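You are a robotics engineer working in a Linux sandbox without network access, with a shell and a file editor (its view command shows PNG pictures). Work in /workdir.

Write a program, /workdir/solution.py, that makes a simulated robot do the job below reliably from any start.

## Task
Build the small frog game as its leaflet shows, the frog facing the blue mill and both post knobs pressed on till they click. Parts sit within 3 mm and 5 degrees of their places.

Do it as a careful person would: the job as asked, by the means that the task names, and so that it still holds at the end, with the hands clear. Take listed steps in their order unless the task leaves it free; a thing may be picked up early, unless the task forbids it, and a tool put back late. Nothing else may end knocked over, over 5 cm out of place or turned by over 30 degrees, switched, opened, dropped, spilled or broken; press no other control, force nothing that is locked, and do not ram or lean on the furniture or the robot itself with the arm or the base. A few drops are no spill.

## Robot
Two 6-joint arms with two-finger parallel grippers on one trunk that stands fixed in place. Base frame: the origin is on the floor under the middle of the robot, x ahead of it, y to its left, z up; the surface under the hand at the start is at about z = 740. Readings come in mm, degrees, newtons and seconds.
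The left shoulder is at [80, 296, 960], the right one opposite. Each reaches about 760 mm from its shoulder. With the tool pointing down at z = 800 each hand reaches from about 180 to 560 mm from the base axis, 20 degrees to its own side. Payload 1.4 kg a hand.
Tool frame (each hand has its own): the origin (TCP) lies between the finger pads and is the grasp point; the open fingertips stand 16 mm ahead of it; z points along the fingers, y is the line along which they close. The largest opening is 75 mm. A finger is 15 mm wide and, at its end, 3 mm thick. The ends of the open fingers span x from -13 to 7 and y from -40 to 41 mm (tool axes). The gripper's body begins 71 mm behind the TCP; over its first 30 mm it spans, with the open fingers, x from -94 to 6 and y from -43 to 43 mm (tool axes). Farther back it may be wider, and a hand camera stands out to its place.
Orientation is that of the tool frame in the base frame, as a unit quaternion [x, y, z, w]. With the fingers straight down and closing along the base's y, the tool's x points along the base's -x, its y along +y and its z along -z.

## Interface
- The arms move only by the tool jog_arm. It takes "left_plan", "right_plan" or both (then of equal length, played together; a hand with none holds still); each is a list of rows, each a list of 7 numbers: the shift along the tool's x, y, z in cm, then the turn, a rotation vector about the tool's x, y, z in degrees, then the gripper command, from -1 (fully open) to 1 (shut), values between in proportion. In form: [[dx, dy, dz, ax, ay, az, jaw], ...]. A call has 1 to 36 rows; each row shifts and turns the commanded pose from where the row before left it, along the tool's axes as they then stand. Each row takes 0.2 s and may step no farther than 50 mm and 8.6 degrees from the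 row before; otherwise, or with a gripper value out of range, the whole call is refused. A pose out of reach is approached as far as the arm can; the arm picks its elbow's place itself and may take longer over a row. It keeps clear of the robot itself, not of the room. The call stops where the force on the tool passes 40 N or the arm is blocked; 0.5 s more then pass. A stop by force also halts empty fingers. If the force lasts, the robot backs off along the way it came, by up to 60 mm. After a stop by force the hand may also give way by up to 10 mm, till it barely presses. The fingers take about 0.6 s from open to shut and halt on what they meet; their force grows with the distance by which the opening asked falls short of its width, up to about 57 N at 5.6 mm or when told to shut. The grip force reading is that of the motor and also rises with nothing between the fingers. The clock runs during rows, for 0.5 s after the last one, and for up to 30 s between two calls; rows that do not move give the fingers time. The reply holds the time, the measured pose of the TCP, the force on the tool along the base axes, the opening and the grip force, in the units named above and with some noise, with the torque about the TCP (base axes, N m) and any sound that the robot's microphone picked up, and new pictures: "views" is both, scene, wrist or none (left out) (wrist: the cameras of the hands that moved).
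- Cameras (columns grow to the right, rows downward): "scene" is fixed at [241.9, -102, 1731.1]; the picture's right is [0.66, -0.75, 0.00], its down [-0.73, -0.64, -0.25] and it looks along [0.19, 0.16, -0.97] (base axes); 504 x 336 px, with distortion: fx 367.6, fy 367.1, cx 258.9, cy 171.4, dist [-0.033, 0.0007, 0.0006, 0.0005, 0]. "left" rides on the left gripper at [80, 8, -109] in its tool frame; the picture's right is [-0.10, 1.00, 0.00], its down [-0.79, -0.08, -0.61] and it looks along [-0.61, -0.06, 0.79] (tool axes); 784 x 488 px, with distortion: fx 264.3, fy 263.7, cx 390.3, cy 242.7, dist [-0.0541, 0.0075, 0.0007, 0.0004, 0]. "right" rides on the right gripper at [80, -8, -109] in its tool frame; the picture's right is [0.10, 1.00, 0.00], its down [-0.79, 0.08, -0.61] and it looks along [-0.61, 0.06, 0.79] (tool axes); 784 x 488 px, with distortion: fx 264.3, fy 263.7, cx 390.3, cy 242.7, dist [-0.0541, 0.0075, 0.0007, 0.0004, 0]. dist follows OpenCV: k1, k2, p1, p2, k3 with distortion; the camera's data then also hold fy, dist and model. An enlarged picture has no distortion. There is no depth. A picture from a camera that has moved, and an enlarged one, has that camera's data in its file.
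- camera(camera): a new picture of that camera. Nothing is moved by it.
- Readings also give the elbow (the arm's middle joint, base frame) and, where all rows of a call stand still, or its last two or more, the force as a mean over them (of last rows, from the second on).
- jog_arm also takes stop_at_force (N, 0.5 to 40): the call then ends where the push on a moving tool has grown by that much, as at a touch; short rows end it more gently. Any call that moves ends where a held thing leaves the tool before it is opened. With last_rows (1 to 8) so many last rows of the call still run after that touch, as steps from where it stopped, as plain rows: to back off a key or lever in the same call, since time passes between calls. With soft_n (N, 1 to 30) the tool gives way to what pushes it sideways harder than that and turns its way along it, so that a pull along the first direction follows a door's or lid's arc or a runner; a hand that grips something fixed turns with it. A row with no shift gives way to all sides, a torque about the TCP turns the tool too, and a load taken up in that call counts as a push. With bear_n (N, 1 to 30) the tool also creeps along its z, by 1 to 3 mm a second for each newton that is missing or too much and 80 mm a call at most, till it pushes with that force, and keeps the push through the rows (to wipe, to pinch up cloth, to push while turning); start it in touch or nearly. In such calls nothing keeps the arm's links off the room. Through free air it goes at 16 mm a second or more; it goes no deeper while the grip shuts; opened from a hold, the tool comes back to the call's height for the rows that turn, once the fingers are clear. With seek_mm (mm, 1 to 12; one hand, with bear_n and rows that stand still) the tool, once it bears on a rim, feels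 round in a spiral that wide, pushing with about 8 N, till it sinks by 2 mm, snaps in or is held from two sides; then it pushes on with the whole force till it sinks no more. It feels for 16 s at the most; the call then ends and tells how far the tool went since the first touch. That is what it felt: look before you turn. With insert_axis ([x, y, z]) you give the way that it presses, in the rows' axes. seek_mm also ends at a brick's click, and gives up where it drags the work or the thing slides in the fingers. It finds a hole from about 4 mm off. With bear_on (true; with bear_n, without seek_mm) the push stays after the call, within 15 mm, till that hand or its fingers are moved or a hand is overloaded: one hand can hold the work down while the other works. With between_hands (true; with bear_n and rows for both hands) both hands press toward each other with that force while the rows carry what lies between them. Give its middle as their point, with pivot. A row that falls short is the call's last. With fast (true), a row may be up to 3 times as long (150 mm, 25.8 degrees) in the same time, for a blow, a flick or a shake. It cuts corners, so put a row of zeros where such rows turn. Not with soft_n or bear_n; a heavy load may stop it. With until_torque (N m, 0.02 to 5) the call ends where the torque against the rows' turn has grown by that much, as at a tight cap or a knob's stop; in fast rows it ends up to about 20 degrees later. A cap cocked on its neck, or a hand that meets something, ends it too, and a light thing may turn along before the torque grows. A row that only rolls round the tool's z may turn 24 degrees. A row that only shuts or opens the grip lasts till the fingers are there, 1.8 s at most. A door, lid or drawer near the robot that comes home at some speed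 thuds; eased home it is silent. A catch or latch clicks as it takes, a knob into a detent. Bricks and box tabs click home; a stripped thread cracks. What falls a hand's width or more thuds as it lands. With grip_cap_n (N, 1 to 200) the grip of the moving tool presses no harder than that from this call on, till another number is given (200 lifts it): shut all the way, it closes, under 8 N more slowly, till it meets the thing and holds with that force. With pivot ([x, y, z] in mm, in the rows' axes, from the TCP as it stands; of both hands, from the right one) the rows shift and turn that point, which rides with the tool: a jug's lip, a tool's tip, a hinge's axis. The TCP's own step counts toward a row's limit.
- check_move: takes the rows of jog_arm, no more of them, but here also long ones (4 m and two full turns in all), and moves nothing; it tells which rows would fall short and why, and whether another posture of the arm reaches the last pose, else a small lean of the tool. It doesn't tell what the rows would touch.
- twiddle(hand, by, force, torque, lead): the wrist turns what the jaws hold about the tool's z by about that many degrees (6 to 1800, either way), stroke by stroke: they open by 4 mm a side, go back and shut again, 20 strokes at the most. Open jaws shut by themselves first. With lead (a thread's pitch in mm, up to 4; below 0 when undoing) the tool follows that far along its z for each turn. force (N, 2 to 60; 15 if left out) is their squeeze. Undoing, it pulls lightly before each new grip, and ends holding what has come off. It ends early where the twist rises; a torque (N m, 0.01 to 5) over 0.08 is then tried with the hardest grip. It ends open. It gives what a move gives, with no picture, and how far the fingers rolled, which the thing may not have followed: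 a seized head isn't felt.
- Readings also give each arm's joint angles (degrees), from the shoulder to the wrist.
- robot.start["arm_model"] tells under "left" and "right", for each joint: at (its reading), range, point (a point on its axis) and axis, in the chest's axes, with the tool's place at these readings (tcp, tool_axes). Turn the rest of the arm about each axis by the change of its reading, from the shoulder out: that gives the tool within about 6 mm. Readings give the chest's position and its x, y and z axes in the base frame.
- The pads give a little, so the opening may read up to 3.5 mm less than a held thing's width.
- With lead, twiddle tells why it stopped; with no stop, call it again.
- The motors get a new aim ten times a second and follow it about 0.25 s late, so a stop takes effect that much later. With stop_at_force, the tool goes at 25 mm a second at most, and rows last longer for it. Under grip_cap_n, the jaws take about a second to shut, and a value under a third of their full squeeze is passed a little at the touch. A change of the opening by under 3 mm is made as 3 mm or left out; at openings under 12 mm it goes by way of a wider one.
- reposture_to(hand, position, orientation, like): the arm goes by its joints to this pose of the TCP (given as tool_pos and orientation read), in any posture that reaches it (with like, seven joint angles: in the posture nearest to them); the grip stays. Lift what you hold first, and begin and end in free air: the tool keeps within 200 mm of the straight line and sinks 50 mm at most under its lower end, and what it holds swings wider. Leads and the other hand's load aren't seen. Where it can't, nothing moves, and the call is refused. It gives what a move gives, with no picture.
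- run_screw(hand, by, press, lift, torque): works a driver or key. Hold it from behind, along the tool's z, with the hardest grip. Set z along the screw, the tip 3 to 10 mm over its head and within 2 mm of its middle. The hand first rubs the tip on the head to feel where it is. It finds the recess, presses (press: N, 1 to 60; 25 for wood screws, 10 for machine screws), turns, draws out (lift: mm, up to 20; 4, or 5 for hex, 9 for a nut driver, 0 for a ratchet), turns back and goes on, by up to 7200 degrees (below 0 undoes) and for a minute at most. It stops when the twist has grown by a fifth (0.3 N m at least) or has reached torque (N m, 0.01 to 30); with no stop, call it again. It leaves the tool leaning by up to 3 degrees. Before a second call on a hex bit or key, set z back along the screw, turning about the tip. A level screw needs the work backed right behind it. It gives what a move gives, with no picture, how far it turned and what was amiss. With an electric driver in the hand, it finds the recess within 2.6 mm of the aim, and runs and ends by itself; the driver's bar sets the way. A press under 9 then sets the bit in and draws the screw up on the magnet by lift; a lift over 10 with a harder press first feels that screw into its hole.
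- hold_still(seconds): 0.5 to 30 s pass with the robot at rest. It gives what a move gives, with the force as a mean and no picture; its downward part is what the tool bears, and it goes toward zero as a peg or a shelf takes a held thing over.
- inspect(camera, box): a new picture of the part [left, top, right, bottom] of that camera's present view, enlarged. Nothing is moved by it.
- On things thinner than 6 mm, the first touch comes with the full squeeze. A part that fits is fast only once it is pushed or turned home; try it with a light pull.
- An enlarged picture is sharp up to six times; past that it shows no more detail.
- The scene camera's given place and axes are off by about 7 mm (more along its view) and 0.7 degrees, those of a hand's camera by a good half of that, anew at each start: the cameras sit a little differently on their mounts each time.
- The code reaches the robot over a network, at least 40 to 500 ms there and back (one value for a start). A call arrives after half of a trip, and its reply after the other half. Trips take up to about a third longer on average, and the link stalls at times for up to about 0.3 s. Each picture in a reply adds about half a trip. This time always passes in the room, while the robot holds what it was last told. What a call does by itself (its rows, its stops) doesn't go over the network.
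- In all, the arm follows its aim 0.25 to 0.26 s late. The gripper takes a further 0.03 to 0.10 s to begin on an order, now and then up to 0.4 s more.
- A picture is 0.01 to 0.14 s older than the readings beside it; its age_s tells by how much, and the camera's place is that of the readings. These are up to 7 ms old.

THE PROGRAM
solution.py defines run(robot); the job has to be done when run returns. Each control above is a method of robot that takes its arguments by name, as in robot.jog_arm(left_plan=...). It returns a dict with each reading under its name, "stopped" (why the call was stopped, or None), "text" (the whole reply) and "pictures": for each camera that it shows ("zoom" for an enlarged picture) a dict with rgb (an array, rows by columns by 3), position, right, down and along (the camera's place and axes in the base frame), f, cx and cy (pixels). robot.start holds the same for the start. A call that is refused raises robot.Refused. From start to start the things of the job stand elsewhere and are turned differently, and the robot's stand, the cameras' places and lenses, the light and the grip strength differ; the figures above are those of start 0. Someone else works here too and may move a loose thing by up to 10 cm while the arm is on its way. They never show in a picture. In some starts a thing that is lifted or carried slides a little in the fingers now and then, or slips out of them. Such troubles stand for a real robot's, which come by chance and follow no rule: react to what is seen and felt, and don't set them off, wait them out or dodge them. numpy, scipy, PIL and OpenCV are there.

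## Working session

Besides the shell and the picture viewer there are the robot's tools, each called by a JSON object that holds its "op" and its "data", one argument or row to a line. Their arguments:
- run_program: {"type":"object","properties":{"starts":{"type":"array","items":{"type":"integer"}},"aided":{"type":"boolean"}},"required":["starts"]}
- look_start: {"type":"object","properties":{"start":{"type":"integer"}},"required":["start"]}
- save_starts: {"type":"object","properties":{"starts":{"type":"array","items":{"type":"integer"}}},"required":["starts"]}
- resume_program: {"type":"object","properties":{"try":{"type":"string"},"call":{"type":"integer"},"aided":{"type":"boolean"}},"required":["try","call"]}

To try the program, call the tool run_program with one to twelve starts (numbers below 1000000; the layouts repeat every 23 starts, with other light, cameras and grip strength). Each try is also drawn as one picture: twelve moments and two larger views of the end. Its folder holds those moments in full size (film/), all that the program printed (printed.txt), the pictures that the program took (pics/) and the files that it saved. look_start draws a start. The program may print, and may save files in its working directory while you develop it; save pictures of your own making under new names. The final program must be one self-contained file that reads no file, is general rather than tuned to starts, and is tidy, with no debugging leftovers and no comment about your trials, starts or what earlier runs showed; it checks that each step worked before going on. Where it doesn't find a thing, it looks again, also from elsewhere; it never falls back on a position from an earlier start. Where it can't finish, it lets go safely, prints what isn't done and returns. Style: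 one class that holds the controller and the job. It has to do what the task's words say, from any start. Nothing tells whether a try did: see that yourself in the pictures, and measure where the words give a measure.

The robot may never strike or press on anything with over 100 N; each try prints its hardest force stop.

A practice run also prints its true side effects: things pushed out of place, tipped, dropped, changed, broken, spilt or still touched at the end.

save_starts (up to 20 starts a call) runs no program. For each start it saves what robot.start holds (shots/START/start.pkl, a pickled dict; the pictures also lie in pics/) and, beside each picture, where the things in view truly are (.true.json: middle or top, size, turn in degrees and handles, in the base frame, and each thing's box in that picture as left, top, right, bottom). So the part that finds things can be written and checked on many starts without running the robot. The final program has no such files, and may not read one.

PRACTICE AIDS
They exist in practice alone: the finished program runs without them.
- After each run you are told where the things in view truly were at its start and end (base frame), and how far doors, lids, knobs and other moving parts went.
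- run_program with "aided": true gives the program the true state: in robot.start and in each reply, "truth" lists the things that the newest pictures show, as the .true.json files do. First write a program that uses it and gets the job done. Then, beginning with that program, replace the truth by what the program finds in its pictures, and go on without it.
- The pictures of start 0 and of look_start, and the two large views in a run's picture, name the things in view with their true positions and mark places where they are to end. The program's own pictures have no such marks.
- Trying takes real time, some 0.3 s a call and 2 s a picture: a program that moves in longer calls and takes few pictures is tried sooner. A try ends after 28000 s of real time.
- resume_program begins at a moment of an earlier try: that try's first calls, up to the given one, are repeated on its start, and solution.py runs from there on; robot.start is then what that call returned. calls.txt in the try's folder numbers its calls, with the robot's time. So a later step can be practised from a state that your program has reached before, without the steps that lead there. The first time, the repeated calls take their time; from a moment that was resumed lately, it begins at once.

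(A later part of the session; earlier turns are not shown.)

```bash
cd /workdir && cat src/e_arm.py src/g_robot.py
```

```text
# ---------------------------------------------------------------- arms

HANDS = ("left", "right")
SHOULDER = {"left": np.array([60.0, 300.0, 960.0]), "right": np.array([60.0, -300.0, 960.0])}
UPPER, FORE, WRIST, BEND = 264.0, 252.3, 74.0, 13.77
LINKS = np.array([(20, 0, 0), (0, 0, UPPER), (0, 0, FORE), (0, 0, WRIST), (0, 0, 0), (44, 0, 166.3)], float)
AXES = np.array([Z, Y, Y, Y, X, Z])
LOWEST = np.array([-140, -60, 8, BEND - 88, -88, -118])
HIGHEST = np.array([140, 118, 140, BEND + 88, 88, 118])
PLAY = np.array([0.15, 0.04, 0, 0, 0.05, 0.03])       # degrees by which a link trails its motor
GIVE = np.array([0, 0.05, 0.1, 0.3, 0.8, 0.3])        # degrees for each N m
WEIGHTS = ((1, (0, 0, 150), 11.8), (2, (0, 0, 140), 8.8), (3, (0, 0, 50), 3.9), (5, (10, 0, 50), 9.8))     # link, where, N
MOST_SLIP = 8.0     # degrees of a joint that an error of the arm's footing can amount to
TRUNK = np.array([(167, 411, 849), (30, 288, 1022)])        # the outer corners of the robot's two blocks
BULK = ((2, 0 * Z, 90), (2, 85 * Z, 90), (2, 170 * Z, 90), (3, 0 * Z, 42), (4, 0 * Z, 42),
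        (6, (-44, 0, -90), 77), (6, (70, -8, -109), 27), (6, (70, 8, -109), 27), (6, (-5, 0, -10), 44))


def chain(hand, joints):
    """The frames of the six links, each at its joint, and then of the tool, for any stack of joint angles."""
    frames, end = [], pose(SHOULDER[hand])
    for axis, link, angle in zip(AXES, LINKS, np.moveaxis(np.radians(joints), -1, 0)):
        cross, angle = np.cross(np.eye(3), axis), np.asarray(angle)[..., None, None]
        frames.append(end @ pose(axes=np.eye(3) + np.sin(angle) * cross + (1 - np.cos(angle)) * cross @ cross))
        end = frames[-1] @ pose(link)
    return frames + [end]


def tool_at(hand, joints):
    return chain(hand, joints)[-1]


def joints_for(hand, tool):
    """Joint angles that give the tool poses; NaN where the arm is too short."""
    x, z = tool[..., :3, 0], tool[..., :3, 2]
    wrist = carry(tool, -LINKS[5]) - SHOULDER[hand]
    swing = np.arctan2(wrist[..., 1], wrist[..., 0])
    out, side = (np.stack([np.cos(a), np.sin(a), 0 * a], -1) for a in (swing, swing + np.pi / 2))
    pitch = np.arctan2((z * out).sum(-1), z[..., 2]) % (2 * np.pi)
    level = np.cos(pitch)[..., None] * out - np.sin(pitch)[..., None] * Z
    r, h = norm(wrist[..., :2]) - LINKS[0, 0] - WRIST * np.sin(pitch), wrist[..., 2] - WRIST * np.cos(pitch)
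    cosine = (r * r + h * h - UPPER ** 2 - FORE ** 2) / (2 * UPPER * FORE)
    elbow = np.arccos(np.where(np.abs(cosine) < 1, cosine, np.nan))
    lift = np.arctan2(r, h) - np.arctan2(FORE * np.sin(elbow), UPPER + FORE * np.cos(elbow))
    return np.degrees(np.stack([swing, lift, elbow, pitch - lift - elbow, -np.arcsin(np.clip((z * side).sum(-1), -1, 1)),
                                np.arctan2((x * np.cross(z, level)).sum(-1), (x * level).sum(-1))], -1))


def bulk_of(hand, joints):
    """The middles of the balls round the arm."""
    frames = chain(hand, joints)
    return np.stack([carry(frames[link], point) for link, point, _ in BULK], -2)


def leeway(hand, joints):
    """How many degrees the joints are inside their ranges and short of bringing the arm to the trunk.

    A nearly straight elbow gains little reach for a degree.
    """
    margins = np.array(np.nan_to_num(np.minimum((joints - LOWEST) * (1, 1, 0.4, 1, 1, 1), HIGHEST - joints), nan=-99).min(-1))
    points = bulk_of(hand, joints[margins > -3])
    points[..., 1] = np.abs(points[..., 1])
    rooms = norm(np.maximum(points[..., None, :] - TRUNK, 0)).min(-1) - [radius for _, _, radius in BULK]
    margins[margins > -3] = np.minimum(margins[margins > -3], (rooms.min(-1) - 7) / 2.5)
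    return margins


def slip(hand, errors, joints):
    """By how much the joints' true angles exceed their readings.

    The errors are those of the joints' zeros and of the arm's footing. The links also give under their own weight.
    """
    frames = np.stack(chain(hand, joints), -3)
    axes, origins = (frames[..., :6, :3, :3] @ AXES[..., None])[..., 0], frames[..., :3, 3]
    torques = sum(np.cross(carry(frames[..., link, :, :], middle)[..., None, :] - origins[..., :6, :], -Z * newtons / 1000)
                  * (np.arange(6) <= link)[:, None] for link, middle, newtons in WEIGHTS)
    slopes = np.concatenate([np.radians(np.cross(axes, origins[..., 6:, :] - origins[..., :6, :])), axes], -1)
    shift = errors[6:9] + np.radians(np.cross(errors[9:12], origins[..., 6, :] - SHOULDER[hand]))
    twist = np.concatenate(np.broadcast_arrays(shift, errors[9:12]), -1)
    footing = np.linalg.solve(np.swapaxes(slopes, -1, -2), twist[..., None])[..., 0]
    footing *= MOST_SLIP / np.maximum(np.abs(footing).max(-1), MOST_SLIP)[..., None]
    return errors[:6] + footing + (torques * axes).sum(-1) * GIVE


def true_tool(hand, errors, joints):
    """Where the tool is at these joint readings."""
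    return tool_at(hand, joints + slip(hand, errors, joints))


def readings_for(hand, errors, tool, rounds=4):
    """The joint readings at which the tool truly has these poses."""
    true = joints_for(hand, tool)
    readings = true - errors[:6]
    near = ((readings > LOWEST - MOST_SLIP) & (readings < HIGHEST + MOST_SLIP)).all(-1)
    for _ in range(rounds):
        readings[near] = true[near] - slip(hand, errors, readings[near])
    return readings


def ease(hand, errors, tools, lift, least=0.8):
    """What it costs the arm to be at each tool pose, to back off from it and to lift from it; infinite where it cannot.

    Joints near their ends cost more, and so does a leaning tool.
    """
    margins = np.full(tools.shape[:-2], 99.0)
    for outer, inner in ((pose(lift * Z), np.eye(4)), (np.eye(4), np.eye(4)), (np.eye(4), BACK)):
        good = margins > least
        margins[good] = np.minimum(margins[good], leeway(hand, readings_for(hand, errors, outer @ tools[good] @ inner, 1)))
    costs = 2.5 * ramp(margins, 13, 2.5) ** 2 + 7 * ramp(margins, 2.5, 0) + 1.2 * (1 + tools[..., 2, 2])
    return np.where(margins > least, costs, np.inf)


def room_between(joints):
    """The room between the two arms, with the joint angles given by hand."""
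    left, right = (bulk_of(hand, joints[hand]) for hand in HANDS)
    return norm(left[..., :, None, :] - right[..., None, :, :]).min((-1, -2)) - 130
# ---------------------------------------------------------------- the controller and the job

FRICTION = np.array([0.19, 0.65, 0.48, 0.32, 0.29, 0.24])   # degrees by which a moving joint trails its aim
PARKED = {"left": np.array([12.0, -12, 100, 80, 0, 0]), "right": np.array([-12.0, -12, 100, 80, 0, 0])}
HOVER = 5.0         # mm over its first touch at which a part is lined up
STANDING = np.diag(np.array([6, 6, 2.5, 2, 2, 4]) ** -2.0)   # how well the pose of a part on the map is known
MOVED = 14.0        # mm by which the base has to seem off its place to count as moved
MOST_PULL = 100.0   # mm by which the base may be drawn nearer
REGRIP = 4.0        # what putting a part down and taking it anew costs in a plan


class Trouble(Exception):
    """A step did not work."""


class FrogGame:
    """Drives the two arms, keeps a map of the table and builds the game."""

    def __init__(self, robot):
        self.robot = robot
        self.random = np.random.default_rng(0)
        self.things = []
        self.base = None
        self.bare = None
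        self.lost_at = np.array([400.0, 0.0, TABLE])
        self.clicked = False
        self.pressed = set()
        self.setbacks = 0
        self.pulled = 0.0
        self.sightings = []
        self.base_moves = []
        self.arms = {hand: Record(name=hand, errors=np.zeros(18), bias=np.zeros(6), sense=np.zeros(6), adrift=True,
                                  jaw=-1.0, held=None, grip=None, width=0.0, lookouts=np.zeros((0, 6))) for hand in HANDS}
        self.note(robot.start)
        for arm in self.arms.values():
            view = make_view(robot.start["pictures"][arm.name])
            arm.other = self.arms[HANDS[arm.name == "left"]]
            arm.aim, arm.balance = arm.read, grey_balance(view, arm.read)
            arm.told_mount = arm.mount = inverse(arm.read) @ view.camera

    # ------------------------------------------------------------ moving

    def note(self, reply):
        """Takes the readings of a reply."""
        self.reply = reply
        for hand, arm in self.arms.items():
            if hand + "_tool_pos" in reply:
                arm.gap, arm.force, arm.angles = (reply[hand + name] for name in ("_finger_gap", "_ft_force", "_joint angles"))
                self.follow(arm, pose(reply[hand + "_tool_pos"], Rotation.from_quat(reply[hand + "_orientation"]).as_matrix()))

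    def follow(self, arm, read):
        """Takes a reading of the tool's pose."""
        arm.read, arm.joints = read, joints_for(arm.name, read) - arm.sense * PLAY
        if arm.held:
            arm.held.pose = self.tool(arm) @ arm.grip

    def tool(self, arm, joints=None):
        """The tool's true pose."""
        return true_tool(arm.name, arm.errors, arm.joints if joints is None else joints)

    def joints(self, arm, tools):
        return readings_for(arm.name, arm.errors, tools)

    def check_reach(self, arm, joints):
        if leeway(arm.name, joints).min() < -2:
            raise Trouble("the %s arm does not reach" % arm.name)

    def play(self, arm, path, **options):
        """Leads the joints through the path, a row a step, aiming ahead by their friction. Tells whether it ran to its end."""
        turned_at, aims = arm.joints, []
        for joints in path:
            moving = np.abs(joints - turned_at) > 0.1
            arm.sense = np.where(moving, np.sign(joints - turned_at), arm.sense)
            turned_at = np.where(moving, joints, turned_at)
            aims.append(tool_at(arm.name, joints + arm.bias + arm.sense * (FRICTION + PLAY)))
        return self.aim_at(arm, aims, **options)

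    def aim_at(self, arm, aims, **options):
        """Leads the robot's aim through these poses. Tells whether it ran to its end."""
        rows = []
        for aim in aims:
            count = int(max(np.array(apart(arm.aim, aim)) / (48, 8.3))) + 1
            for goal in between(arm.aim, aim, np.arange(1, count + 1) / count):
                step, arm.aim = inverse(arm.aim) @ goal, goal
                rows.append([*(step[:3, 3] / 10).tolist(), *turn_of(step).tolist(), arm.jaw])
        for first in range(0, len(rows), 36):
            if not self.jog(arm, rows[first:first + 36], **options):
                return False
        return True

    def jog(self, arm, rows, **options):
        self.note(self.robot.jog_arm(**{arm.name + "_plan": rows}, **options))
        self.clicked |= any(sound in str(self.reply.get("heard")) for sound in ("snap", "click"))
        if self.reply["stopped"] or "out of reach" in self.reply["text"]:
            arm.aim, arm.adrift, arm.sense = arm.read, True, np.zeros(6)
            if arm.held and "left the tool" in self.reply["text"]:
                self.lose(arm.held, "has slipped out of the fingers")
            return False
        return True

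    def anchor(self, arm):
        """After a stop the robot's aim is not known exactly: sets it anew, to where the arm stands."""
        if arm.adrift:
            try:
                aim = arm.read
                self.note(self.robot.reposture_to(hand=arm.name, position=aim[:3, 3].tolist(), like=list(arm.angles),
                                                  orientation=Rotation.from_matrix(aim[:3, :3]).as_quat().tolist()))
                arm.aim, arm.adrift, arm.sense = aim, False, np.zeros(6)
            except self.robot.Refused:
                pass

    def learn_bias(self, arm, wanted, rate):
        arm.bias = np.clip(arm.bias + rate * (wanted - arm.joints), -1.5, 1.5)

    def set_gap(self, arm, gap):
        arm.jaw = float(np.clip(1 - 2 * gap / WIDEST, -1, 1))
        self.jog(arm, [[0, 0, 0, 0, 0, 0, arm.jaw]] * 2)

    # ------------------------------------------------------------ keeping clear

    def others(self, *things):
        return [other for other in self.things if all(other is not thing for thing in things)]

    def room(self, balls, things, beyond=16.0):
        """The least room between each set of balls (..., n, 4) and the things, the table and the trunk, up to beyond."""
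        columns = np.ascontiguousarray(balls.reshape(-1, 4).T)
        x, y, z, radii = columns
        to_trunk = np.hypot(np.maximum(x - TRUNK[0, 0], 0), np.maximum(z - TRUNK[0, 2], 0))
        room = np.minimum(np.minimum(z - TABLE, to_trunk), beyond + radii)
        lows, highs = columns[:3] - (radii + beyond), columns[:3] + (radii + beyond)
        lowest, highest = lows.min(1), highs.max(1)
        for thing in things:
            corners = carry(thing.pose, thing.model.corners)
            low, high = corners.min(0), corners.max(0)
            if (low < highest).all() and (high > lowest).all():
                near = np.flatnonzero(lows[2] < high[2])
                for k in range(2):
                    near = near[(lows[k, near] < high[k]) & (highs[k, near] > low[k])]
                room[near] = np.minimum(room[near], distance_to(thing.model, carry(inverse(thing.pose), columns[:3, near].T)))
        return (room - radii).reshape(balls.shape[:-1]).min(-1)

    def hand_room(self, tools, gap, things, beyond=16.0):
        """The least room round the hand at each of many poses."""
        return np.concatenate([self.room(hand_at(tools[k:k + 150], gap), things, beyond) for k in range(0, len(tools), 150)])

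    def room_on(self, arm, joints, gap=None):
        """The least room round the arm and its load at each of these postures, also while the fingers go to that gap."""
        load = carry(arm.grip, arm.held.model.skin[::2]) if arm.held else None
        gaps = [arm.gap] if gap is None else np.linspace(arm.gap, gap, 3)
        balls = np.concatenate([hand_at(self.tool(arm, joints), between_fingers, load) for between_fingers in gaps], -2)
        return np.minimum(self.room(balls, self.others(arm.held)), room_between({arm.name: joints, arm.other.name: arm.other.joints}))

    def steps(self, arm, corners, length):
        """Postures along straight joint moves through the corners, so many mm (or a sixth as many degrees) apart."""
        fine = np.vstack([np.linspace(a, b, 40)[:-1] for a, b in zip(corners, corners[1:])] + [corners[-1]])
        tools = tool_at(arm.name, fine)
        far, angle = apart(tools[:-1], tools[1:])
        way = np.r_[0, np.cumsum(np.maximum(far, 6 * angle) + 1e-6)]
        marks = np.linspace(0, way[-1], int(way[-1] / length) + 2)
        return np.stack([np.interp(marks, way, column) for column in fine.T], 1), marks

    def route(self, arm, goal):
        """Corners of a short joint path to the goal that keeps clear of everything."""
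        start = arm.joints
        ends = np.minimum(self.room_on(arm, np.array([start, goal])), 14) - 1.5

        def clear(corners):
            path, marks = self.steps(arm, corners, 9)
< truncated lines 285-296 >
... 2)
            wander = self.random.normal(size=(2, 6)) * (5, 4, 4, 5, 8, 10)
            options.append([start, above(start, a) + wander[0] * a / 120, above(goal, b) + wander[1] * b / 120, goal])
        for corners in options:
            if clear(corners):
                return corners
        return None

    def travel(self, arm, goal):
        """Takes the arm to these joint readings through free air."""
        self.check_reach(arm, goal)
        self.anchor(arm)
        if room_between({arm.name: goal, arm.other.name: arm.other.joints}) < 25 and goal is not PARKED[arm.name]:
            self.park(arm.other)
        corners = self.route(arm, goal)
        if corners is None:
            if goal is PARKED[arm.name] or not self.park(arm.other):
                raise Trouble("no clear way for the %s arm" % arm.name)
            return self.travel(arm, goal)
        path, _ = self.steps(arm, corners, 30 if arm.held else 40)
        path = np.vstack([path[:1] + (path[1] - path[0]) / 3, path[1:-1], path[-1:] + (path[-2] - path[-1]) / 4, path[-1:]])
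        if not self.play(arm, path):
            raise Trouble("the %s arm was stopped on its way" % arm.name)
        self.learn_bias(arm, goal, 0.25)

    def park(self, arm):
        """Takes the arm out of the way; tells whether it had to move."""
        away = np.abs(arm.joints - PARKED[arm.name]).max() > 5
        if away:
            self.travel(arm, PARKED[arm.name])
        return away

    def glide(self, arm, goals, step=7.0, **options):
        """Takes the tool through the poses in straight lines, so many mm a row. Tells whether it was not stopped."""
        self.anchor(arm)
        tools = [self.tool(arm)]
        for goal in goals:
            count = int(max(np.array(apart(tools[-1], goal)) / (step, 2.5))) + 1
            tools += list(between(tools[-1], goal, np.arange(1, count + 1) / count))
        path = self.joints(arm, np.array(tools[1:]))
        self.check_reach(arm, path)
        return self.play(arm, path, **options)

    def home_in(self, arm, goal, way, points, tolerance):
        """Brings the tool to the pose along the way, again and again till the points, in its frame, are in line with their places."""
        for attempt in range(4):
            if not self.glide(arm, [moved(goal, np.r_[-7 * way, 0, 0, 0]), goal], 5):
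                raise Trouble("the %s hand was stopped" % arm.name)
            self.learn_bias(arm, self.joints(arm, goal), 0.6)
            misses = carry(self.tool(arm), points) - carry(goal, points)
            if norm(np.cross(misses, way)).max() < tolerance * (1 + attempt / 4) and np.abs(misses @ way).max() < 3:
                return

    def nudge(self, arm, step, focus, wiggle):
        """Shifts and turns the aim by the step, about a point of the tool, and then leads it round a level circle that wide."""
        path = self.joints(arm, moved(self.tool(arm) @ pose(focus), [0 * step, step]) @ pose(-focus))
        self.check_reach(arm, path[1:])
        reads, motors = tool_at(arm.name, path), joints_for(arm.name, arm.read)
        circle = [(*point, 0) for point in ring(wiggle, 8) if wiggle] + [0 * Z]
        self.aim_at(arm, pose(circle) @ reads[1] @ inverse(reads[0]) @ arm.aim)
        arm.sense = np.clip(arm.sense + (joints_for(arm.name, arm.read) - motors) / np.maximum(PLAY, 0.1), -1, 1)
        self.follow(arm, arm.read)

    def relax(self, arm):
        """Takes the arm's aim back to where it stands, so that it presses on nothing."""
        self.anchor(arm)
        arm.sense = np.zeros(6)
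        self.play(arm, np.array([arm.joints]))

    # ------------------------------------------------------------ looking

    def view_of(self, arm, picture):
        view = make_view(picture, arm.balance)
        self.follow(arm, view.camera @ inverse(arm.told_mount))
        view.arm, view.joints, view.camera = arm, arm.joints, self.camera(arm, arm.joints)
        view.hand = [(gripper(round(arm.gap)), inverse(self.mount(arm)))]
        view.other_hand = [(gripper(round(arm.other.gap)), self.tool(arm.other))]
        view.free = 1 - sheet(view, *view.hand[0], 3)
        return view

    def mount(self, arm, errors=None):
        return arm.mount @ moved(np.eye(4), (arm.errors if errors is None else errors)[12:])

    def camera(self, arm, joints, errors=None):
        """The camera's true pose."""
        errors = arm.errors if errors is None else errors
        return true_tool(arm.name, errors, joints) @ self.mount(arm, errors)

    def see(self, arm):
        arm.view = self.view_of(arm, self.robot.camera(camera=arm.name)["pictures"][arm.name])
        return arm.view

    def zoom(self, arm, point, radius):
        """An enlarged picture of a ball round the point."""
        inside = carry(inverse(self.camera(arm, arm.joints)), point)
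        wide = arm.view
        half = np.clip(radius * wide.focal[0] * norm(inside) / max(inside[2], 30) ** 2, 41, 240) * wide.size / wide.size[1]
        middle = np.clip(project(wide, inside), half, wide.size - half)
        box = [int(value) for value in (*(middle - half), *(middle + half))]
        return self.view_of(arm, self.robot.inspect(camera=arm.name, box=box)["pictures"]["zoom"])

    def sight(self, view, *but):
        """The view, its camera's pose and all that may hide something in it."""
        others = [(model, view.camera @ at) for model, at in view.hand]
        return view, view.camera, others + view.other_hand + [(thing.model, thing.pose) for thing in self.others(*but)]

    def calibrate_mount(self, arm):
        """Finds the camera's place on the hand from the open fingers' outline."""
        self.see(arm)
        model = shape(fingers(arm.gap, FINGER[:3]))
        sights = [(self.zoom(arm, carry(self.tool(arm), (0, 0, -10)), 48), arm.mount, [])]
        starts = [pose((x, y, x * 0.7)) for x in (-7, 0, 7) for y in (-7, 0, 7)]
        rough = max((fit(model, start, sights, 10, (10, 0.4), 500) for start in starts), key=lambda result: result.share)
        if rough.share > 0.25:
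            arm.mount = inverse(fit(model, pose(rough.pose[:3, 3]), sights, 3, (8, 0.4), 900).pose) @ arm.mount

    def explain(self, moves):
        """The arms' errors and the base's places that best explain its sightings, if it was moved before these of them."""
        columns = {key: np.array([vars(s)[key] for s in self.sightings]) for key in vars(self.sightings[0])}
        sightings = Record(**columns, place=np.searchsorted(moves, np.arange(len(self.sightings)), "right"))
        groups = [(arm, rows_of(sightings, sightings.hand == hand)) for hand, arm in self.arms.items() if hand in sightings.hand]
        doubt = np.r_[[1.3, 1, 1, 2.5, 2.5, 2.5], [12, 7, 5, 0.6, 1.2, 1.0], [1, 1, 1, 0.4, 0.4, 0.4]]
        middle, split = pose(60 * Z), 18 * len(groups)

        def bases(values):
            places = values[split:].reshape(-1, 3)
            return pose(np.c_[places[:, :2], np.full(len(places), TABLE)], turn(places[:, 2:] * Z))

        def misses(values):
            out = []
            for (arm, group), errors in zip(groups, values[:split].reshape(-1, 18)):
                seen = self.camera(arm, group.joints, errors) @ group.seen
                out += [(offset(bases(values)[group.place] @ middle, seen @ middle) / np.repeat((0.6, 0.15), 3)).ravel(), errors / doubt]
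            return np.concatenate(out)

        firsts = [self.camera(self.arms[s.hand], s.joints) @ s.seen for s in (self.sightings[k] for k in [0, *moves])]
        start = np.r_[np.ravel([arm.errors for arm, _ in groups]), np.ravel([(*at[:2, 3], heading(at)) for at in firsts])]
        solution = least_squares(misses, start, loss="soft_l1", f_scale=2.0, x_scale="jac", max_nfev=14)
        return Record(moves=moves, cost=solution.cost + 60 * len(moves), base=bases(solution.x)[-1],
                      errors=list(zip([arm for arm, _ in groups], solution.x[:split].reshape(-1, 18))))

    def calibrate(self, view):
        """Uses the base in this view to calibrate the arms, allowing for its having been moved."""
        at = self.find_base(view)
        if at is None:
            return
        self.base = self.base or self.add("base", at)
        self.sightings.append(Record(hand=view.arm.name, joints=view.joints, seen=inverse(view.camera) @ at))
        stories = [self.base_moves]
        if self.base_moves:
            stories.append(self.base_moves[:-1])
        if apart(at, self.base.pose)[0] > 12:
            stories.append(self.base_moves + [len(self.sightings) - 1])
        best = min(map(self.explain, stories), key=lambda story: story.cost)
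        for arm, errors in best.errors:
            arm.errors = errors
        self.base_moves, self.base.pose = best.moves, best.base
        self.misfit = best.cost  # DEV

    def move_base(self, at):
        for thing in self.things:
            if thing.seat is not None:
                thing.pose = at @ inverse(self.base.pose) @ thing.pose
        self.base.pose = at

    def add(self, kind, at):
        self.things.append(Record(kind=kind, model=KIT[kind], pose=at, seat=None))
        return self.things[-1]

    def built(self, views):
        """One model of the base and the parts that sit firmly on it, and the sights of it in these views."""
        parts = [thing for thing in self.things if thing.seat is not None and thing.kind not in ("frog", "mill")]
        return assembly(tuple(sorted((part.kind, part.seat) for part in parts))), [self.sight(view, self.base, *parts) for view in views]

    def find_base(self, view):
        """The base's pose as this view has it, or None."""
        model, sights = self.built([view])
        for known in (True, False) if self.base else (False,):
            starts = [self.base.pose] if known else standing_poses(KIT["base"], [view], [], 4)
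            best = max((fit(model, guess, sights, 20, (20, 2 if known else 20)) for at in starts
                        for guess in (at, shifted_to_match(view, model, at, 30))), key=lambda result: result.score * result.share)
            expected = self.base and apart(best.pose, self.base.pose)[0] < MOVED
            if best.points > (70 if expected else 150) and best.share > (0.25 if expected else 0.36):
                return fit(model, best.pose, sights, 4, (20, 3), 1500).pose
        return None

    def lookouts(self, arm):
        """Postures high over the table from which the camera looks down."""
        while len(arm.lookouts) < 2400:
            joints = self.random.uniform((-65, -15, 16, 5, -45, -110), (65, 72, 125, 96, 45, 110), (5000, 6))
            tools = tool_at(arm.name, joints)
            points = carry(tools, [(0, 62, -68), (0, -62, -68), (-94, 62, -68), (-94, -62, -68), (0, 41, 16), (0, -41, 16), (95, 0, -110)])
            lowest = points[..., 2].min(1)
            good = (lowest > TABLE + 185) & (lowest < TABLE + 290) & (tools[:, 2, 2] < -0.65)
            good &= (points[..., 0].min(1) > 150) & (points[..., 0].max(1) < 650) & (np.abs(points[..., 1]).max(1) < 480)
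            arm.lookouts = np.vstack([arm.lookouts, joints[good & (leeway(arm.name, joints) > 3)]])
        return arm.lookouts

    def seen_from(self, arm, joints, points):
        """How well each point shows from each posture, from 0 to 1, and the directions in which it is seen."""
        cameras = self.camera(arm, joints)
        inside = carry(inverse(cameras), points)
        pixels = project(arm.view, inside)
        free = sample(cv2.erode(arm.view.free, np.ones((25, 25), np.uint8)), pixels) * within(arm.view, pixels, 35) * (inside[..., 2] > 80)
        ways = unit(points - cameras[:, None, :3, 3])
        return free * ramp(norm(inside), 560, 300) * ramp(-ways[..., 2], 0.45, 0.8), ways

    def tour(self, points, times, most=8, arms=None, elbow=180):
        """Moves from lookout to lookout till each point has been seen so many times, from different sides.

        At each it yields the arm and how well each point shows from there. The elbow is bent by so many degrees at most.
        """
        lacking, earlier = np.full(len(points), float(times)), []
        for _ in range(most):
            best = None
            for arm in arms or self.arms.values():
                joints = self.lookouts(arm)[self.lookouts(arm)[:, 2] < elbow]
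                quality, ways = self.seen_from(arm, joints, points)
                gains = np.minimum(quality, lacking)
                for old_quality, old_ways in earlier:
                    gains *= 1 - np.minimum(2 * old_quality, 0.9) * ramp((ways * old_ways).sum(-1), 0.85, 0.97)
                gains = gains.sum(1) * (1 - 0.002 * np.abs(joints - arm.joints).max(1))
                for k in np.argsort(-gains)[:25]:
                    eye = self.camera(arm, joints[k])[:3, 3]
                    shown = ~np.any([hidden(t.model, carry(inverse(t.pose), eye), carry(inverse(t.pose), points))
                                     for t in self.things if t.model.radius > 80 and t.pose[2, 2] > 0.9] + [quality[k] == 0], 0)
                    gain = gains[k] * (quality[k] * lacking * shown).sum() / max((quality[k] * lacking).sum(), 1e-6)
                    if best is None or gain > best[0]:
                        best = gain, arm, joints[k], quality[k] * shown, ways[k].copy()
            gain, arm, joints, quality, ways = best
            if gain < 0.15:
                return
            self.travel(arm, joints)
            useful = quality * (lacking > 0.1)
            lacking = np.maximum(lacking - np.minimum(2 * quality, 1), 0)
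            earlier.append((quality, ways))
            yield arm, useful

    def survey(self):
        """Calibrates both arms on the base and returns wide views of the whole table."""
        views = []
        grid = table_grid(50).reshape(-1, 3)
        for arm in self.arms.values():
            self.travel(arm, PARKED[arm.name] + (0, 10, -10, -15, 0, 0))
            self.calibrate_mount(arm)
        for arm in self.arms.values():
            self.park(arm.other)
            side = grid[(grid[:, 0] > 180) & (grid[:, 0] < 720) & (np.abs(grid[:, 1] - SHOULDER[arm.name][1] * 0.6) < 290)]
            for _ in self.tour(side, 3, most=6, arms=[arm]):
                views.append(self.see(arm))
                self.calibrate(views[-1])
            if self.base is None:
                continue
            corners = carry(self.base.pose, [(x, y, DECK + 35) for x in (-70, 70) for y in (-70, 50)])
            for count, elbow in ((6, 180), (8, 28)):
                lacking = max(count - sum(s.hand == arm.name for s in self.sightings), 2)
                for _ in self.tour(corners, lacking, lacking, [arm], elbow):
                    views.append(self.see(arm))
                    self.calibrate(views[-1])
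        if self.base is None:
            raise Trouble("the base is not in sight")
        for view in views:
            view.camera = self.camera(view.arm, view.joints)
        return views
```

```bash
cd /workdir && sed -n 166,184p src/g_robot.py; cat src/h_map.py src/i_plan.py
```

```text
        def clear(corners):
            path, marks = self.steps(arm, corners, 9)
            needed = np.minimum(14, np.minimum(ends[0] + 0.12 * marks, ends[1] + 0.12 * (marks[-1] - marks)))
            return (leeway(arm.name, path) > min(0, *leeway(arm.name, path[[0, -1]])) - 0.5).all() and all(
                (self.room_on(arm, path[k::4]) >= needed[k::4]).all() for k in range(min(4, len(path))))

        def above(joints, height):
            risen = self.joints(arm, raised(self.tool(arm, joints), height))
            return risen if leeway(arm.name, risen) > 0 else joints + height * np.array([0, -0.2, 0.12, 0.04, 0, 0])

        heights = sorted(itertools.product((0, 30, 70, 120, 180), repeat=2), key=sum)
        options = [[start, above(start, a), above(goal, b), goal] for a, b in heights]
        for _ in range(150):
            a, b = self.random.uniform(10, 180, 2)
            wander = self.random.normal(size=(2, 6)) * (5, 4, 4, 5, 8, 10)
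            options.append([start, above(start, a) + wander[0] * a / 120, above(goal, b) + wander[1] * b / 120, goal])
        for corners in options:
            if clear(corners):
    # ------------------------------------------------------------ the map of the table

    def loose(self, *kinds):
        """The parts, of these kinds or of any, that are not in their places."""
        return [thing for thing in self.things if thing.kind in (kinds or ORDER) and thing.seat is None]

    def missing(self):
        """The kinds of the parts that are not on the map, each as often as it is lacking."""
        return [kind for k, kind in enumerate(ORDER) if ORDER[:k + 1].count(kind) > sum(t.kind == kind for t in self.things)]

    def lose(self, thing, how):
        """Takes a part off the map, to be looked for round its last place."""
        self.things, self.lost_at = self.others(thing), thing.pose[:3, 3]
        for arm in self.arms.values():
            arm.held = None if arm.held is thing else arm.held
        raise Trouble("the %s %s" % (thing.kind, how))

    def find_standing(self, model, views):
        """The pose in which the views show a large thing standing on the table, or None."""
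        sights = [self.sight(view) for view in views]
        starts = standing_poses(model, views, [(self.base.model, self.base.pose)], 3)
        best = max((fit(model, start, sights, 10, count=300) for start in starts), key=lambda result: result.share * result.score)
        return levelled(best.pose) if best.share > 0.28 else None

    def find_boards(self, views):
        """Finds the boards' holder and what stands in each of its slots."""
        holder = self.find_standing(BOARDS, views)
        if holder is not None:
            boards = [self.add(kind, holder @ slot) for slot, kind in zip(SLOTS, ("side board", "side board", "back board"))]
            self.add("board holder", holder)
            for board in boards:
                sights = [self.sight(view, board) for view in views]
                results = [fit(board.model, board.pose @ half, sights, 4, (2, 1), 300) for half in HALF_TURN]
                board.pose = max(results, key=lambda result: result.score).pose

    def spots_of(self, kinds, views):
        """Where the views show the colours of these parts, on the table or on the base: the likeliest places first."""
        def over_base(points):
            return (np.abs(carry(inverse(self.base.pose), points)[..., :2]) < self.base.model.high[:2]).all(-1)

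        spots = []
        for colour in sorted({KIT[kind].colour_of for kind in kinds}):
            covers = [(t.model, t.pose) for t in self.things if t.model.colour_of == colour or t.model.high[2] > 60]
            alike = [(shape([p]), t.pose) for t in self.things for p in t.model.pieces if p.colour == colour or t is self.base and p.colour == WOOD]
            found = colour_spots(views, colour, covers, 0, lambda points: ~over_base(points))
            found += [(point, 0.6 * strength) for point, strength in colour_spots(views, colour, alike, DECK, over_base)]
            found = [(point, strength * ramp(min(norm(point - at) for at in SHOULDER.values()), 760, 660)
                      * ramp(norm(point - self.base.pose[:3, 3]), 620, 380)) for point, strength in found]
            found.sort(key=lambda spot: -spot[1])
            wanted = sum(KIT[kind].colour_of == colour for kind in kinds)
            spots += [Record(colour=colour, point=point, rank=k - wanted, views=[]) for k, (point, strength) in enumerate(found) if strength > 0.12]
        return spots

    def find_parts(self, views):
        """Looks closely at the spots where the views may show the missing parts, and maps those that it recognises."""
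        spots = self.spots_of(self.missing(), views)
        for ranks in (range(-9, 0), range(0, 2), range(2, 5)):
            sizes = {KIT[kind].colour_of: max(44, 1.1 * KIT[kind].radius) for kind in sorted(self.missing(), key=lambda kind: KIT[kind].radius)}
            batch = [spot for spot in spots if spot.rank in ranks and spot.colour in sizes]
            if not batch:
                continue
            for arm, quality in self.tour(np.array([spot.point for spot in batch]), 2):
                for spot in itertools.compress(batch, quality > 0.15):
                    spot.views.append(self.zoom(arm, spot.point, sizes[spot.colour] + 4))
            results = []
            for spot in batch:
                sights = [self.sight(view) for view in spot.views[-3:]]
                covers = [(t.model, t.pose) for t in self.things if t.model.colour_of == spot.colour]
                blobs = [blob for blob in (blob_at(sight, spot.colour, spot.point, sizes[spot.colour], covers) for sight in sights) if blob.mask.any()]
                kinds = [kind for kind in dict.fromkeys(ORDER) if KIT[kind].colour_of == spot.colour and KIT[kind].radius < sizes[spot.colour]]
                if blobs:
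                    results.append(max(((recognise(KIT[kind], spot.point, blobs, sights, self.things), kind) for kind in kinds), key=lambda pair: pair[0].merit))
            for result, kind in sorted(results, key=lambda pair: -pair[0].merit):
                middle = carry(result.pose, KIT[kind].middle)
                print("spot", kind, round(result.merit, 2), middle.round())  # DEV
                if kind in self.missing() and result.merit > 0.22 and all(
                        norm(middle - carry(t.pose, t.model.middle)) > 15 for t in self.things if t.kind == kind):
                    self.claim_seat(self.add(kind, settled(KIT[kind], result.pose)))

    def claim_seat(self, thing):
        """Counts a part that was found in one of its places as seated; a knob has to have clicked there."""
        for k in self.free_seats(thing.kind):
            for at in self.base.pose @ thing.model.seats[k] @ thing.model.same:
                if in_place(thing.kind, thing.pose, at, 5) and (thing.kind != "knob" or k in self.pressed):
                    thing.pose, thing.seat = at, k
                    return

    def take_stock(self, views):
        """Maps the holders and all parts, and the bare table between them."""
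        self.find_boards(views)
        for kind in ("rail", "peg holder"):
            at = self.find_standing(KIT[kind], views)
            if at is not None:
                self.add(kind, at)
        self.find_parts(views)
        self.bare = bare_table(views, self.things)

    def search(self, near):
        """Looks anew for the missing parts: round the point, then all over the table."""
        grid = table_grid(45).reshape(-1, 3)
        grid = grid[(grid[:, 0] > 180) & (grid[:, 0] < 700) & (np.abs(grid[:, 1]) < 450)]
        for points, most in ((grid[norm(grid[:, :2] - near[:2]) < 150], 4), (grid, 9)):
            views = [self.see(arm) for arm, _ in self.tour(points, 3, most=most)]
            self.check_map(views)
            self.find_parts(views)
            if not self.missing():
                return

    def check_map(self, views):
        """Follows the base and the holders if they have been moved, and forgets the parts that are no longer in their places."""
        if not any(self.base_in(view) is not None for view in sorted(views, key=self.base_shows, reverse=True)[:3]):
            return
        for thing in list(self.things):
            sights = [self.sight(view, thing) for view in views]
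            if thing is self.base or thing.seat is not None or thing.kind == "board holder" or any(arm.held is thing for arm in self.arms.values()):
                continue
            result = fit(thing.model, thing.pose, sights, 5, (3, 3), 300)
            if result.points > 60 and result.share < 0.2:
                self.things = self.others(thing)
                at = self.find_standing(thing.model, views) if hasattr(thing.model, "slices") else None
                if at is not None:
                    self.add(thing.kind, at)

    def base_shows(self, view):
        """How many points of the base's outline the view should show."""
        return len(visible_outline(view, self.base.model, inverse(view.camera) @ self.base.pose, view.hand, 200).points)

    def base_in(self, view):
        """The base's pose as this view has it, or None. The map follows it if it has been moved."""
        at = self.find_base(view)
        if at is not None and max(np.array(apart(self.base.pose, levelled(at))) / (MOVED, 3)) > 1:
            print("base moved", offset(self.base.pose, at))  # DEV
            self.move_base(levelled(at))
        return at
    # ------------------------------------------------------------ planning

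    def strain(self, arm, model, grips, at, lift, world, least=0.8):
        """What each grip costs with the part at that pose, for the arm's posture and for want of room.

        Of the poses that look the same the best is taken; these are returned too. least is the smallest margin allowed.
        """
        tools = (at @ model.same)[:, None] @ grips.pose
        costs = ease(arm.name, arm.errors, tools, lift, least)
        for width in np.unique(grips.width):
            rooms, wide = np.where(np.isfinite(costs) & (grips.width == width), 99.0, -99.0), opening_for(width)
            for rise, back, gap in ((0, 0, wide), (0, 0, width), (0, 0.5, wide), (0, 1, wide), (min(lift / 2, 16), 0, width), (lift, 0, width)):
                good = rooms > least - 0.5
                if good.any():
                    rooms[good] = np.minimum(rooms[good], self.hand_room(raised(tools[good], rise) @ pose(back * BACK[:3, 3]), gap, world, 7))
            good = rooms > least - 0.5
            if good.any():
                between_arms = room_between({arm.name: joints_for(arm.name, tools[good]), arm.other.name: PARKED[arm.other.name]})
                rooms[good] = np.minimum(rooms[good], np.nan_to_num(between_arms, nan=99) - 10)
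            tight = np.where(rooms > least - 0.5, 3 * ramp(rooms, 6.5, 1.5) ** 2 + 7 * ramp(rooms, 1.5, 0), np.inf)
            costs += np.where(grips.width == width, tight, 0)
        return costs.min(0), at @ model.same[costs.argmin(0)]

    def takes(self, thing, world):
        """The grips worth trying on the part, what taking it with each costs each arm, and the part's poses that go with them."""
        def judged(grips):
            costs, poses = zip(*(self.strain(arm, thing.model, grips, thing.pose, self.rise(thing), world) for arm in self.arms.values()))
            whim = self.random.uniform(0, min(self.setbacks, 3), (len(grips.cost), 2))
            return Record(**vars(grips), take=np.stack(costs, 1) + grips.cost[:, None] + whim, start=np.stack(poses, 1))

        grips = judged(grips_of(thing.kind))
        if grips.take.min() > 3 and thing.model.radius < 50:
            askew = judged(grips_of(thing.kind, True))
            askew.take += 1
            grips = joined(grips, rows_of(askew, np.unique(np.argsort(askew.take, 0)[:20])))
        return grips

    def built_up_to(self, kind):
        """Stand-ins for the parts that will be on the base before this kind."""
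        return [Record(model=KIT[earlier], pose=self.base.pose @ seat)
                for earlier in set(ORDER[:ORDER.index(kind)]) for seat in KIT[earlier].seats]

    def free_seats(self, kind):
        return [k for k in range(len(KIT[kind].seats)) if not any(t.kind == kind and t.seat == k for t in self.things)]

    def resting_places(self, thing, world):
        """Poses in which the part could be put on the bare table, with what each costs."""
        model, grid, count = thing.model, table_grid(4.0), 260 * min(1 + self.setbacks, 3)
        inland = ndimage.distance_transform_edt(self.bare) * 4
        rests = [(spin(rest), cost) for rest, cost in model.rests if cost < 5 or self.setbacks]
        cells = np.argwhere(inland > 12)
        poses, costs = [], []
        for cell in cells[self.random.integers(len(cells), size=12 * count)] if len(cells) else []:
            rest, cost = rests[self.random.integers(len(rests))]
            at = spin(self.random.uniform(0, 360) * Z) @ rest @ pose(-model.middle)
            poses.append(pose(grid[tuple(cell)] - carry(at, model.corners)[:, 2].min() * Z) @ at)
            costs.append(cost)
        poses = np.reshape(poses, (-1, 4, 4))
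        points = carry(poses, model.skin[::len(model.skin) // 80 + 1])
        cells = np.clip((points[..., :2] - grid[0, 0, :2]) / 4, 0, np.array(inland.shape) - 1).astype(int)
        rooms = np.full(len(poses), 40.0)
        for other in world:
            rooms = np.minimum(rooms, distance_to(other.model, carry(inverse(other.pose), points)).min(-1))
        good = np.flatnonzero((rooms > 14) & (inland[cells[..., 0], cells[..., 1]].min(-1) > 4))[:count]
        return poses[good], np.array(costs)[good] + 1.5 * ramp(rooms[good], 40, 14)

    def plan(self, thing, aside=False, coming=()):
        """The first move of the cheapest way to take the part to a seat, directly or by way of the table; None if there is none.

        At the seat, the camera had better look down than ahead. With aside, the part is put on the table in any case, clear of what is coming. A part in a hand starts from there.
        """
        model, arms, seats = thing.model, list(self.arms.values()), self.free_seats(thing.kind)
        later = self.others(thing) + self.built_up_to(thing.kind) + list(coming)
        base = next((other.pose for other in coming if other.model is self.base.model), self.base.pose)
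        holder = next((arm for arm in arms if arm.held is thing), None)
        if holder:
            grips = joined(grips_of(thing.kind), Record(pose=[inverse(holder.grip)], width=[holder.width], depth=[0], cost=[0], square=[True]))
            grips.take, grips.start = np.full((len(grips.cost), 2), np.inf), np.zeros((len(grips.cost), 2, 4, 4))
            grips.take[-1, arms.index(holder)] = 0
        else:
            grips = self.takes(thing, self.others(thing))
        take = grips.take.T

        def strains(at, lift, world):
            found = [self.strain(arm, model, grips, at, lift, world) for arm in arms]
            if holder:
                costs, poses = found[arms.index(holder)]
                costs[-1:], poses[-1:] = self.strain(holder, model, rows_of(grips, [-1]), at, lift, world, -0.4)
            return [np.array(column) for column in zip(*found)]

        def move(a, g, cost, goal, seat):
            return Record(thing=thing, arm=arms[a], grip=rows_of(grips, g), start=grips.start[g, a], cost=cost, goal=goal, seat=seat)

        at_base = [other for other in later if other is not self.base or base is self.base.pose]
        seat_costs, seat_poses = map(np.array, zip(*(strains(base @ model.seats[k], model.lift + HOVER + 3, at_base) for k in seats)))
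        seat_costs += 2.5 * ramp(-(seat_poses @ grips.pose)[..., 2, 0], 0.3, 0.85)
        put = np.where(grips.square, seat_costs.min(0), np.inf)
        a, g = np.unravel_index((take + put).argmin(), take.shape)
        k = seat_costs[:, a, g].argmin()
        best = None if aside or np.isinf((take + put)[a, g]) else move(a, g, (take + put)[a, g], inverse(base) @ seat_poses[k, a, g], seats[k])
        if best and best.cost < REGRIP or np.isinf(take.min()) or np.isinf(put.min()) and not (holder or aside):
            return best
        places, place_costs = self.resting_places(thing, later)
        lowest = hand_balls(40)[ConvexHull(hand_balls(40)[:, :3]).vertices]
        holds = np.full((len(places),) + take.shape, np.inf)
        for same in model.same[::len(model.same) // 9 + 1]:
            tools = (places @ same)[:, None] @ grips.pose
            high = (tools[..., 2, :3] @ lowest[:, :3].T - lowest[:, 3]).min(-1) + tools[..., 2, 3] > TABLE
            for a, arm in enumerate(arms):
                holds[:, a][high] = np.minimum(holds[:, a][high], ease(arm.name, arm.errors, tools[high], 30) + 0.3)
        checked, again = {}, np.where(grips.square & (grips.depth > 0), grips.cost, np.inf)
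        for _ in range(min(40, len(places))):
            stops = holds + (REGRIP + place_costs)[:, None, None] / 2
            left = (stops + again + put).min((1, 2))
            for _ in range(2):
                left = (stops + again + np.minimum(put, (stops + left[:, None, None]).min(0))).min((1, 2))
            totals = take + stops + np.minimum(left, 50 if holder or aside else np.inf)[:, None, None]
            sure = np.isin(np.arange(len(places)), list(checked))[:, None, None]
            i, a, g = np.unravel_index((totals - 0.15 * len(checked) * sure).argmin(), totals.shape)
            if totals[i, a, g] >= (best.cost if best else np.inf):
                break
            if i in checked:
                return move(a, g, totals[i, a, g], checked[i][a, g], None)
            holds[i], checked[i] = strains(places[i], 30, later)
        return best

    def rise(self, thing):
        """How far the part has to be lifted to come free."""
        over_base = (np.abs(carry(inverse(self.base.pose) @ thing.pose, thing.model.middle)[:2]) < self.base.model.high[:2]).all()
        return max(30, thing.model.lift + 12 if over_base else 0)

    def shut_in(self, kind):
        """A later part that would be hard to get at once this kind is on the base, or None."""
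        coming = [Record(model=KIT[kind], pose=self.base.pose @ seat) for seat in KIT[kind].seats]
        for thing in self.loose():
            if thing.kind != kind and norm(thing.pose[:2, 3] - self.base.pose[:2, 3]) < 260:
                before, after = (self.takes(thing, self.others(thing) + more).take.min() for more in ([], coming))
                if after > before + 1.5:
                    return thing
        return None

    def blocking(self, kind):
        """A later part that keeps the hands from a part of this kind, or None."""
        for thing, other in itertools.product(self.loose(kind), self.loose()):
            if other.kind != kind and gap_between(other, thing) < 45:
                world = self.others(thing, other)
                if self.takes(thing, world).take.min() < self.takes(thing, world + [other]).take.min() - 5:
                    return other
        return None

    def seat_cost(self, kind, world):
        """What the best grip costs at the hardest seat of this kind."""
        model, grips, world = KIT[kind], grips_of(kind), world + self.built_up_to(kind)
        return max(min((self.strain(arm, model, grips, self.base.pose @ seat, model.lift + HOVER + 3, world)[0] + grips.cost).min()
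                       for arm in self.arms.values()) for seat in model.seats)

    def pull_for(self, kinds):
        """How far to draw the base nearer so that these kinds and their seats are within reach, and the parts in its way."""
        home, options = self.base.pose, []
        free = [thing for thing in self.others(self.base) if thing.seat is None]
        gaps = [min(gap_between(thing, self.base) - 3, 12) for thing in free]
        for length in (0, 28, 42, 65, 90):
            self.move_base(pose(-length * X) @ home)
            in_the_way = [thing for thing, gap in zip(free, gaps) if gap_between(thing, self.base) < gap]
            if length and length + self.pulled > MOST_PULL or any("holder" in thing.kind for thing in in_the_way):
                break
            world = self.others(*in_the_way)
            costs = [self.takes(thing, self.others(thing, *in_the_way)).take.min()
                     for thing in world if thing.kind in kinds and thing.seat is None and thing.pose[0, 3] > home[0, 3]]
            costs += [self.seat_cost(kind, [t for t in world if t.kind not in ORDER]) + 2.5 for kind in kinds]
            options.append((np.clip(costs, 5.5, 20).sum() + len(in_the_way) + length / 20, length, in_the_way))
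            if max(costs) < 6.5:
                break
        self.move_base(home)
        return min(options)[1:]
```

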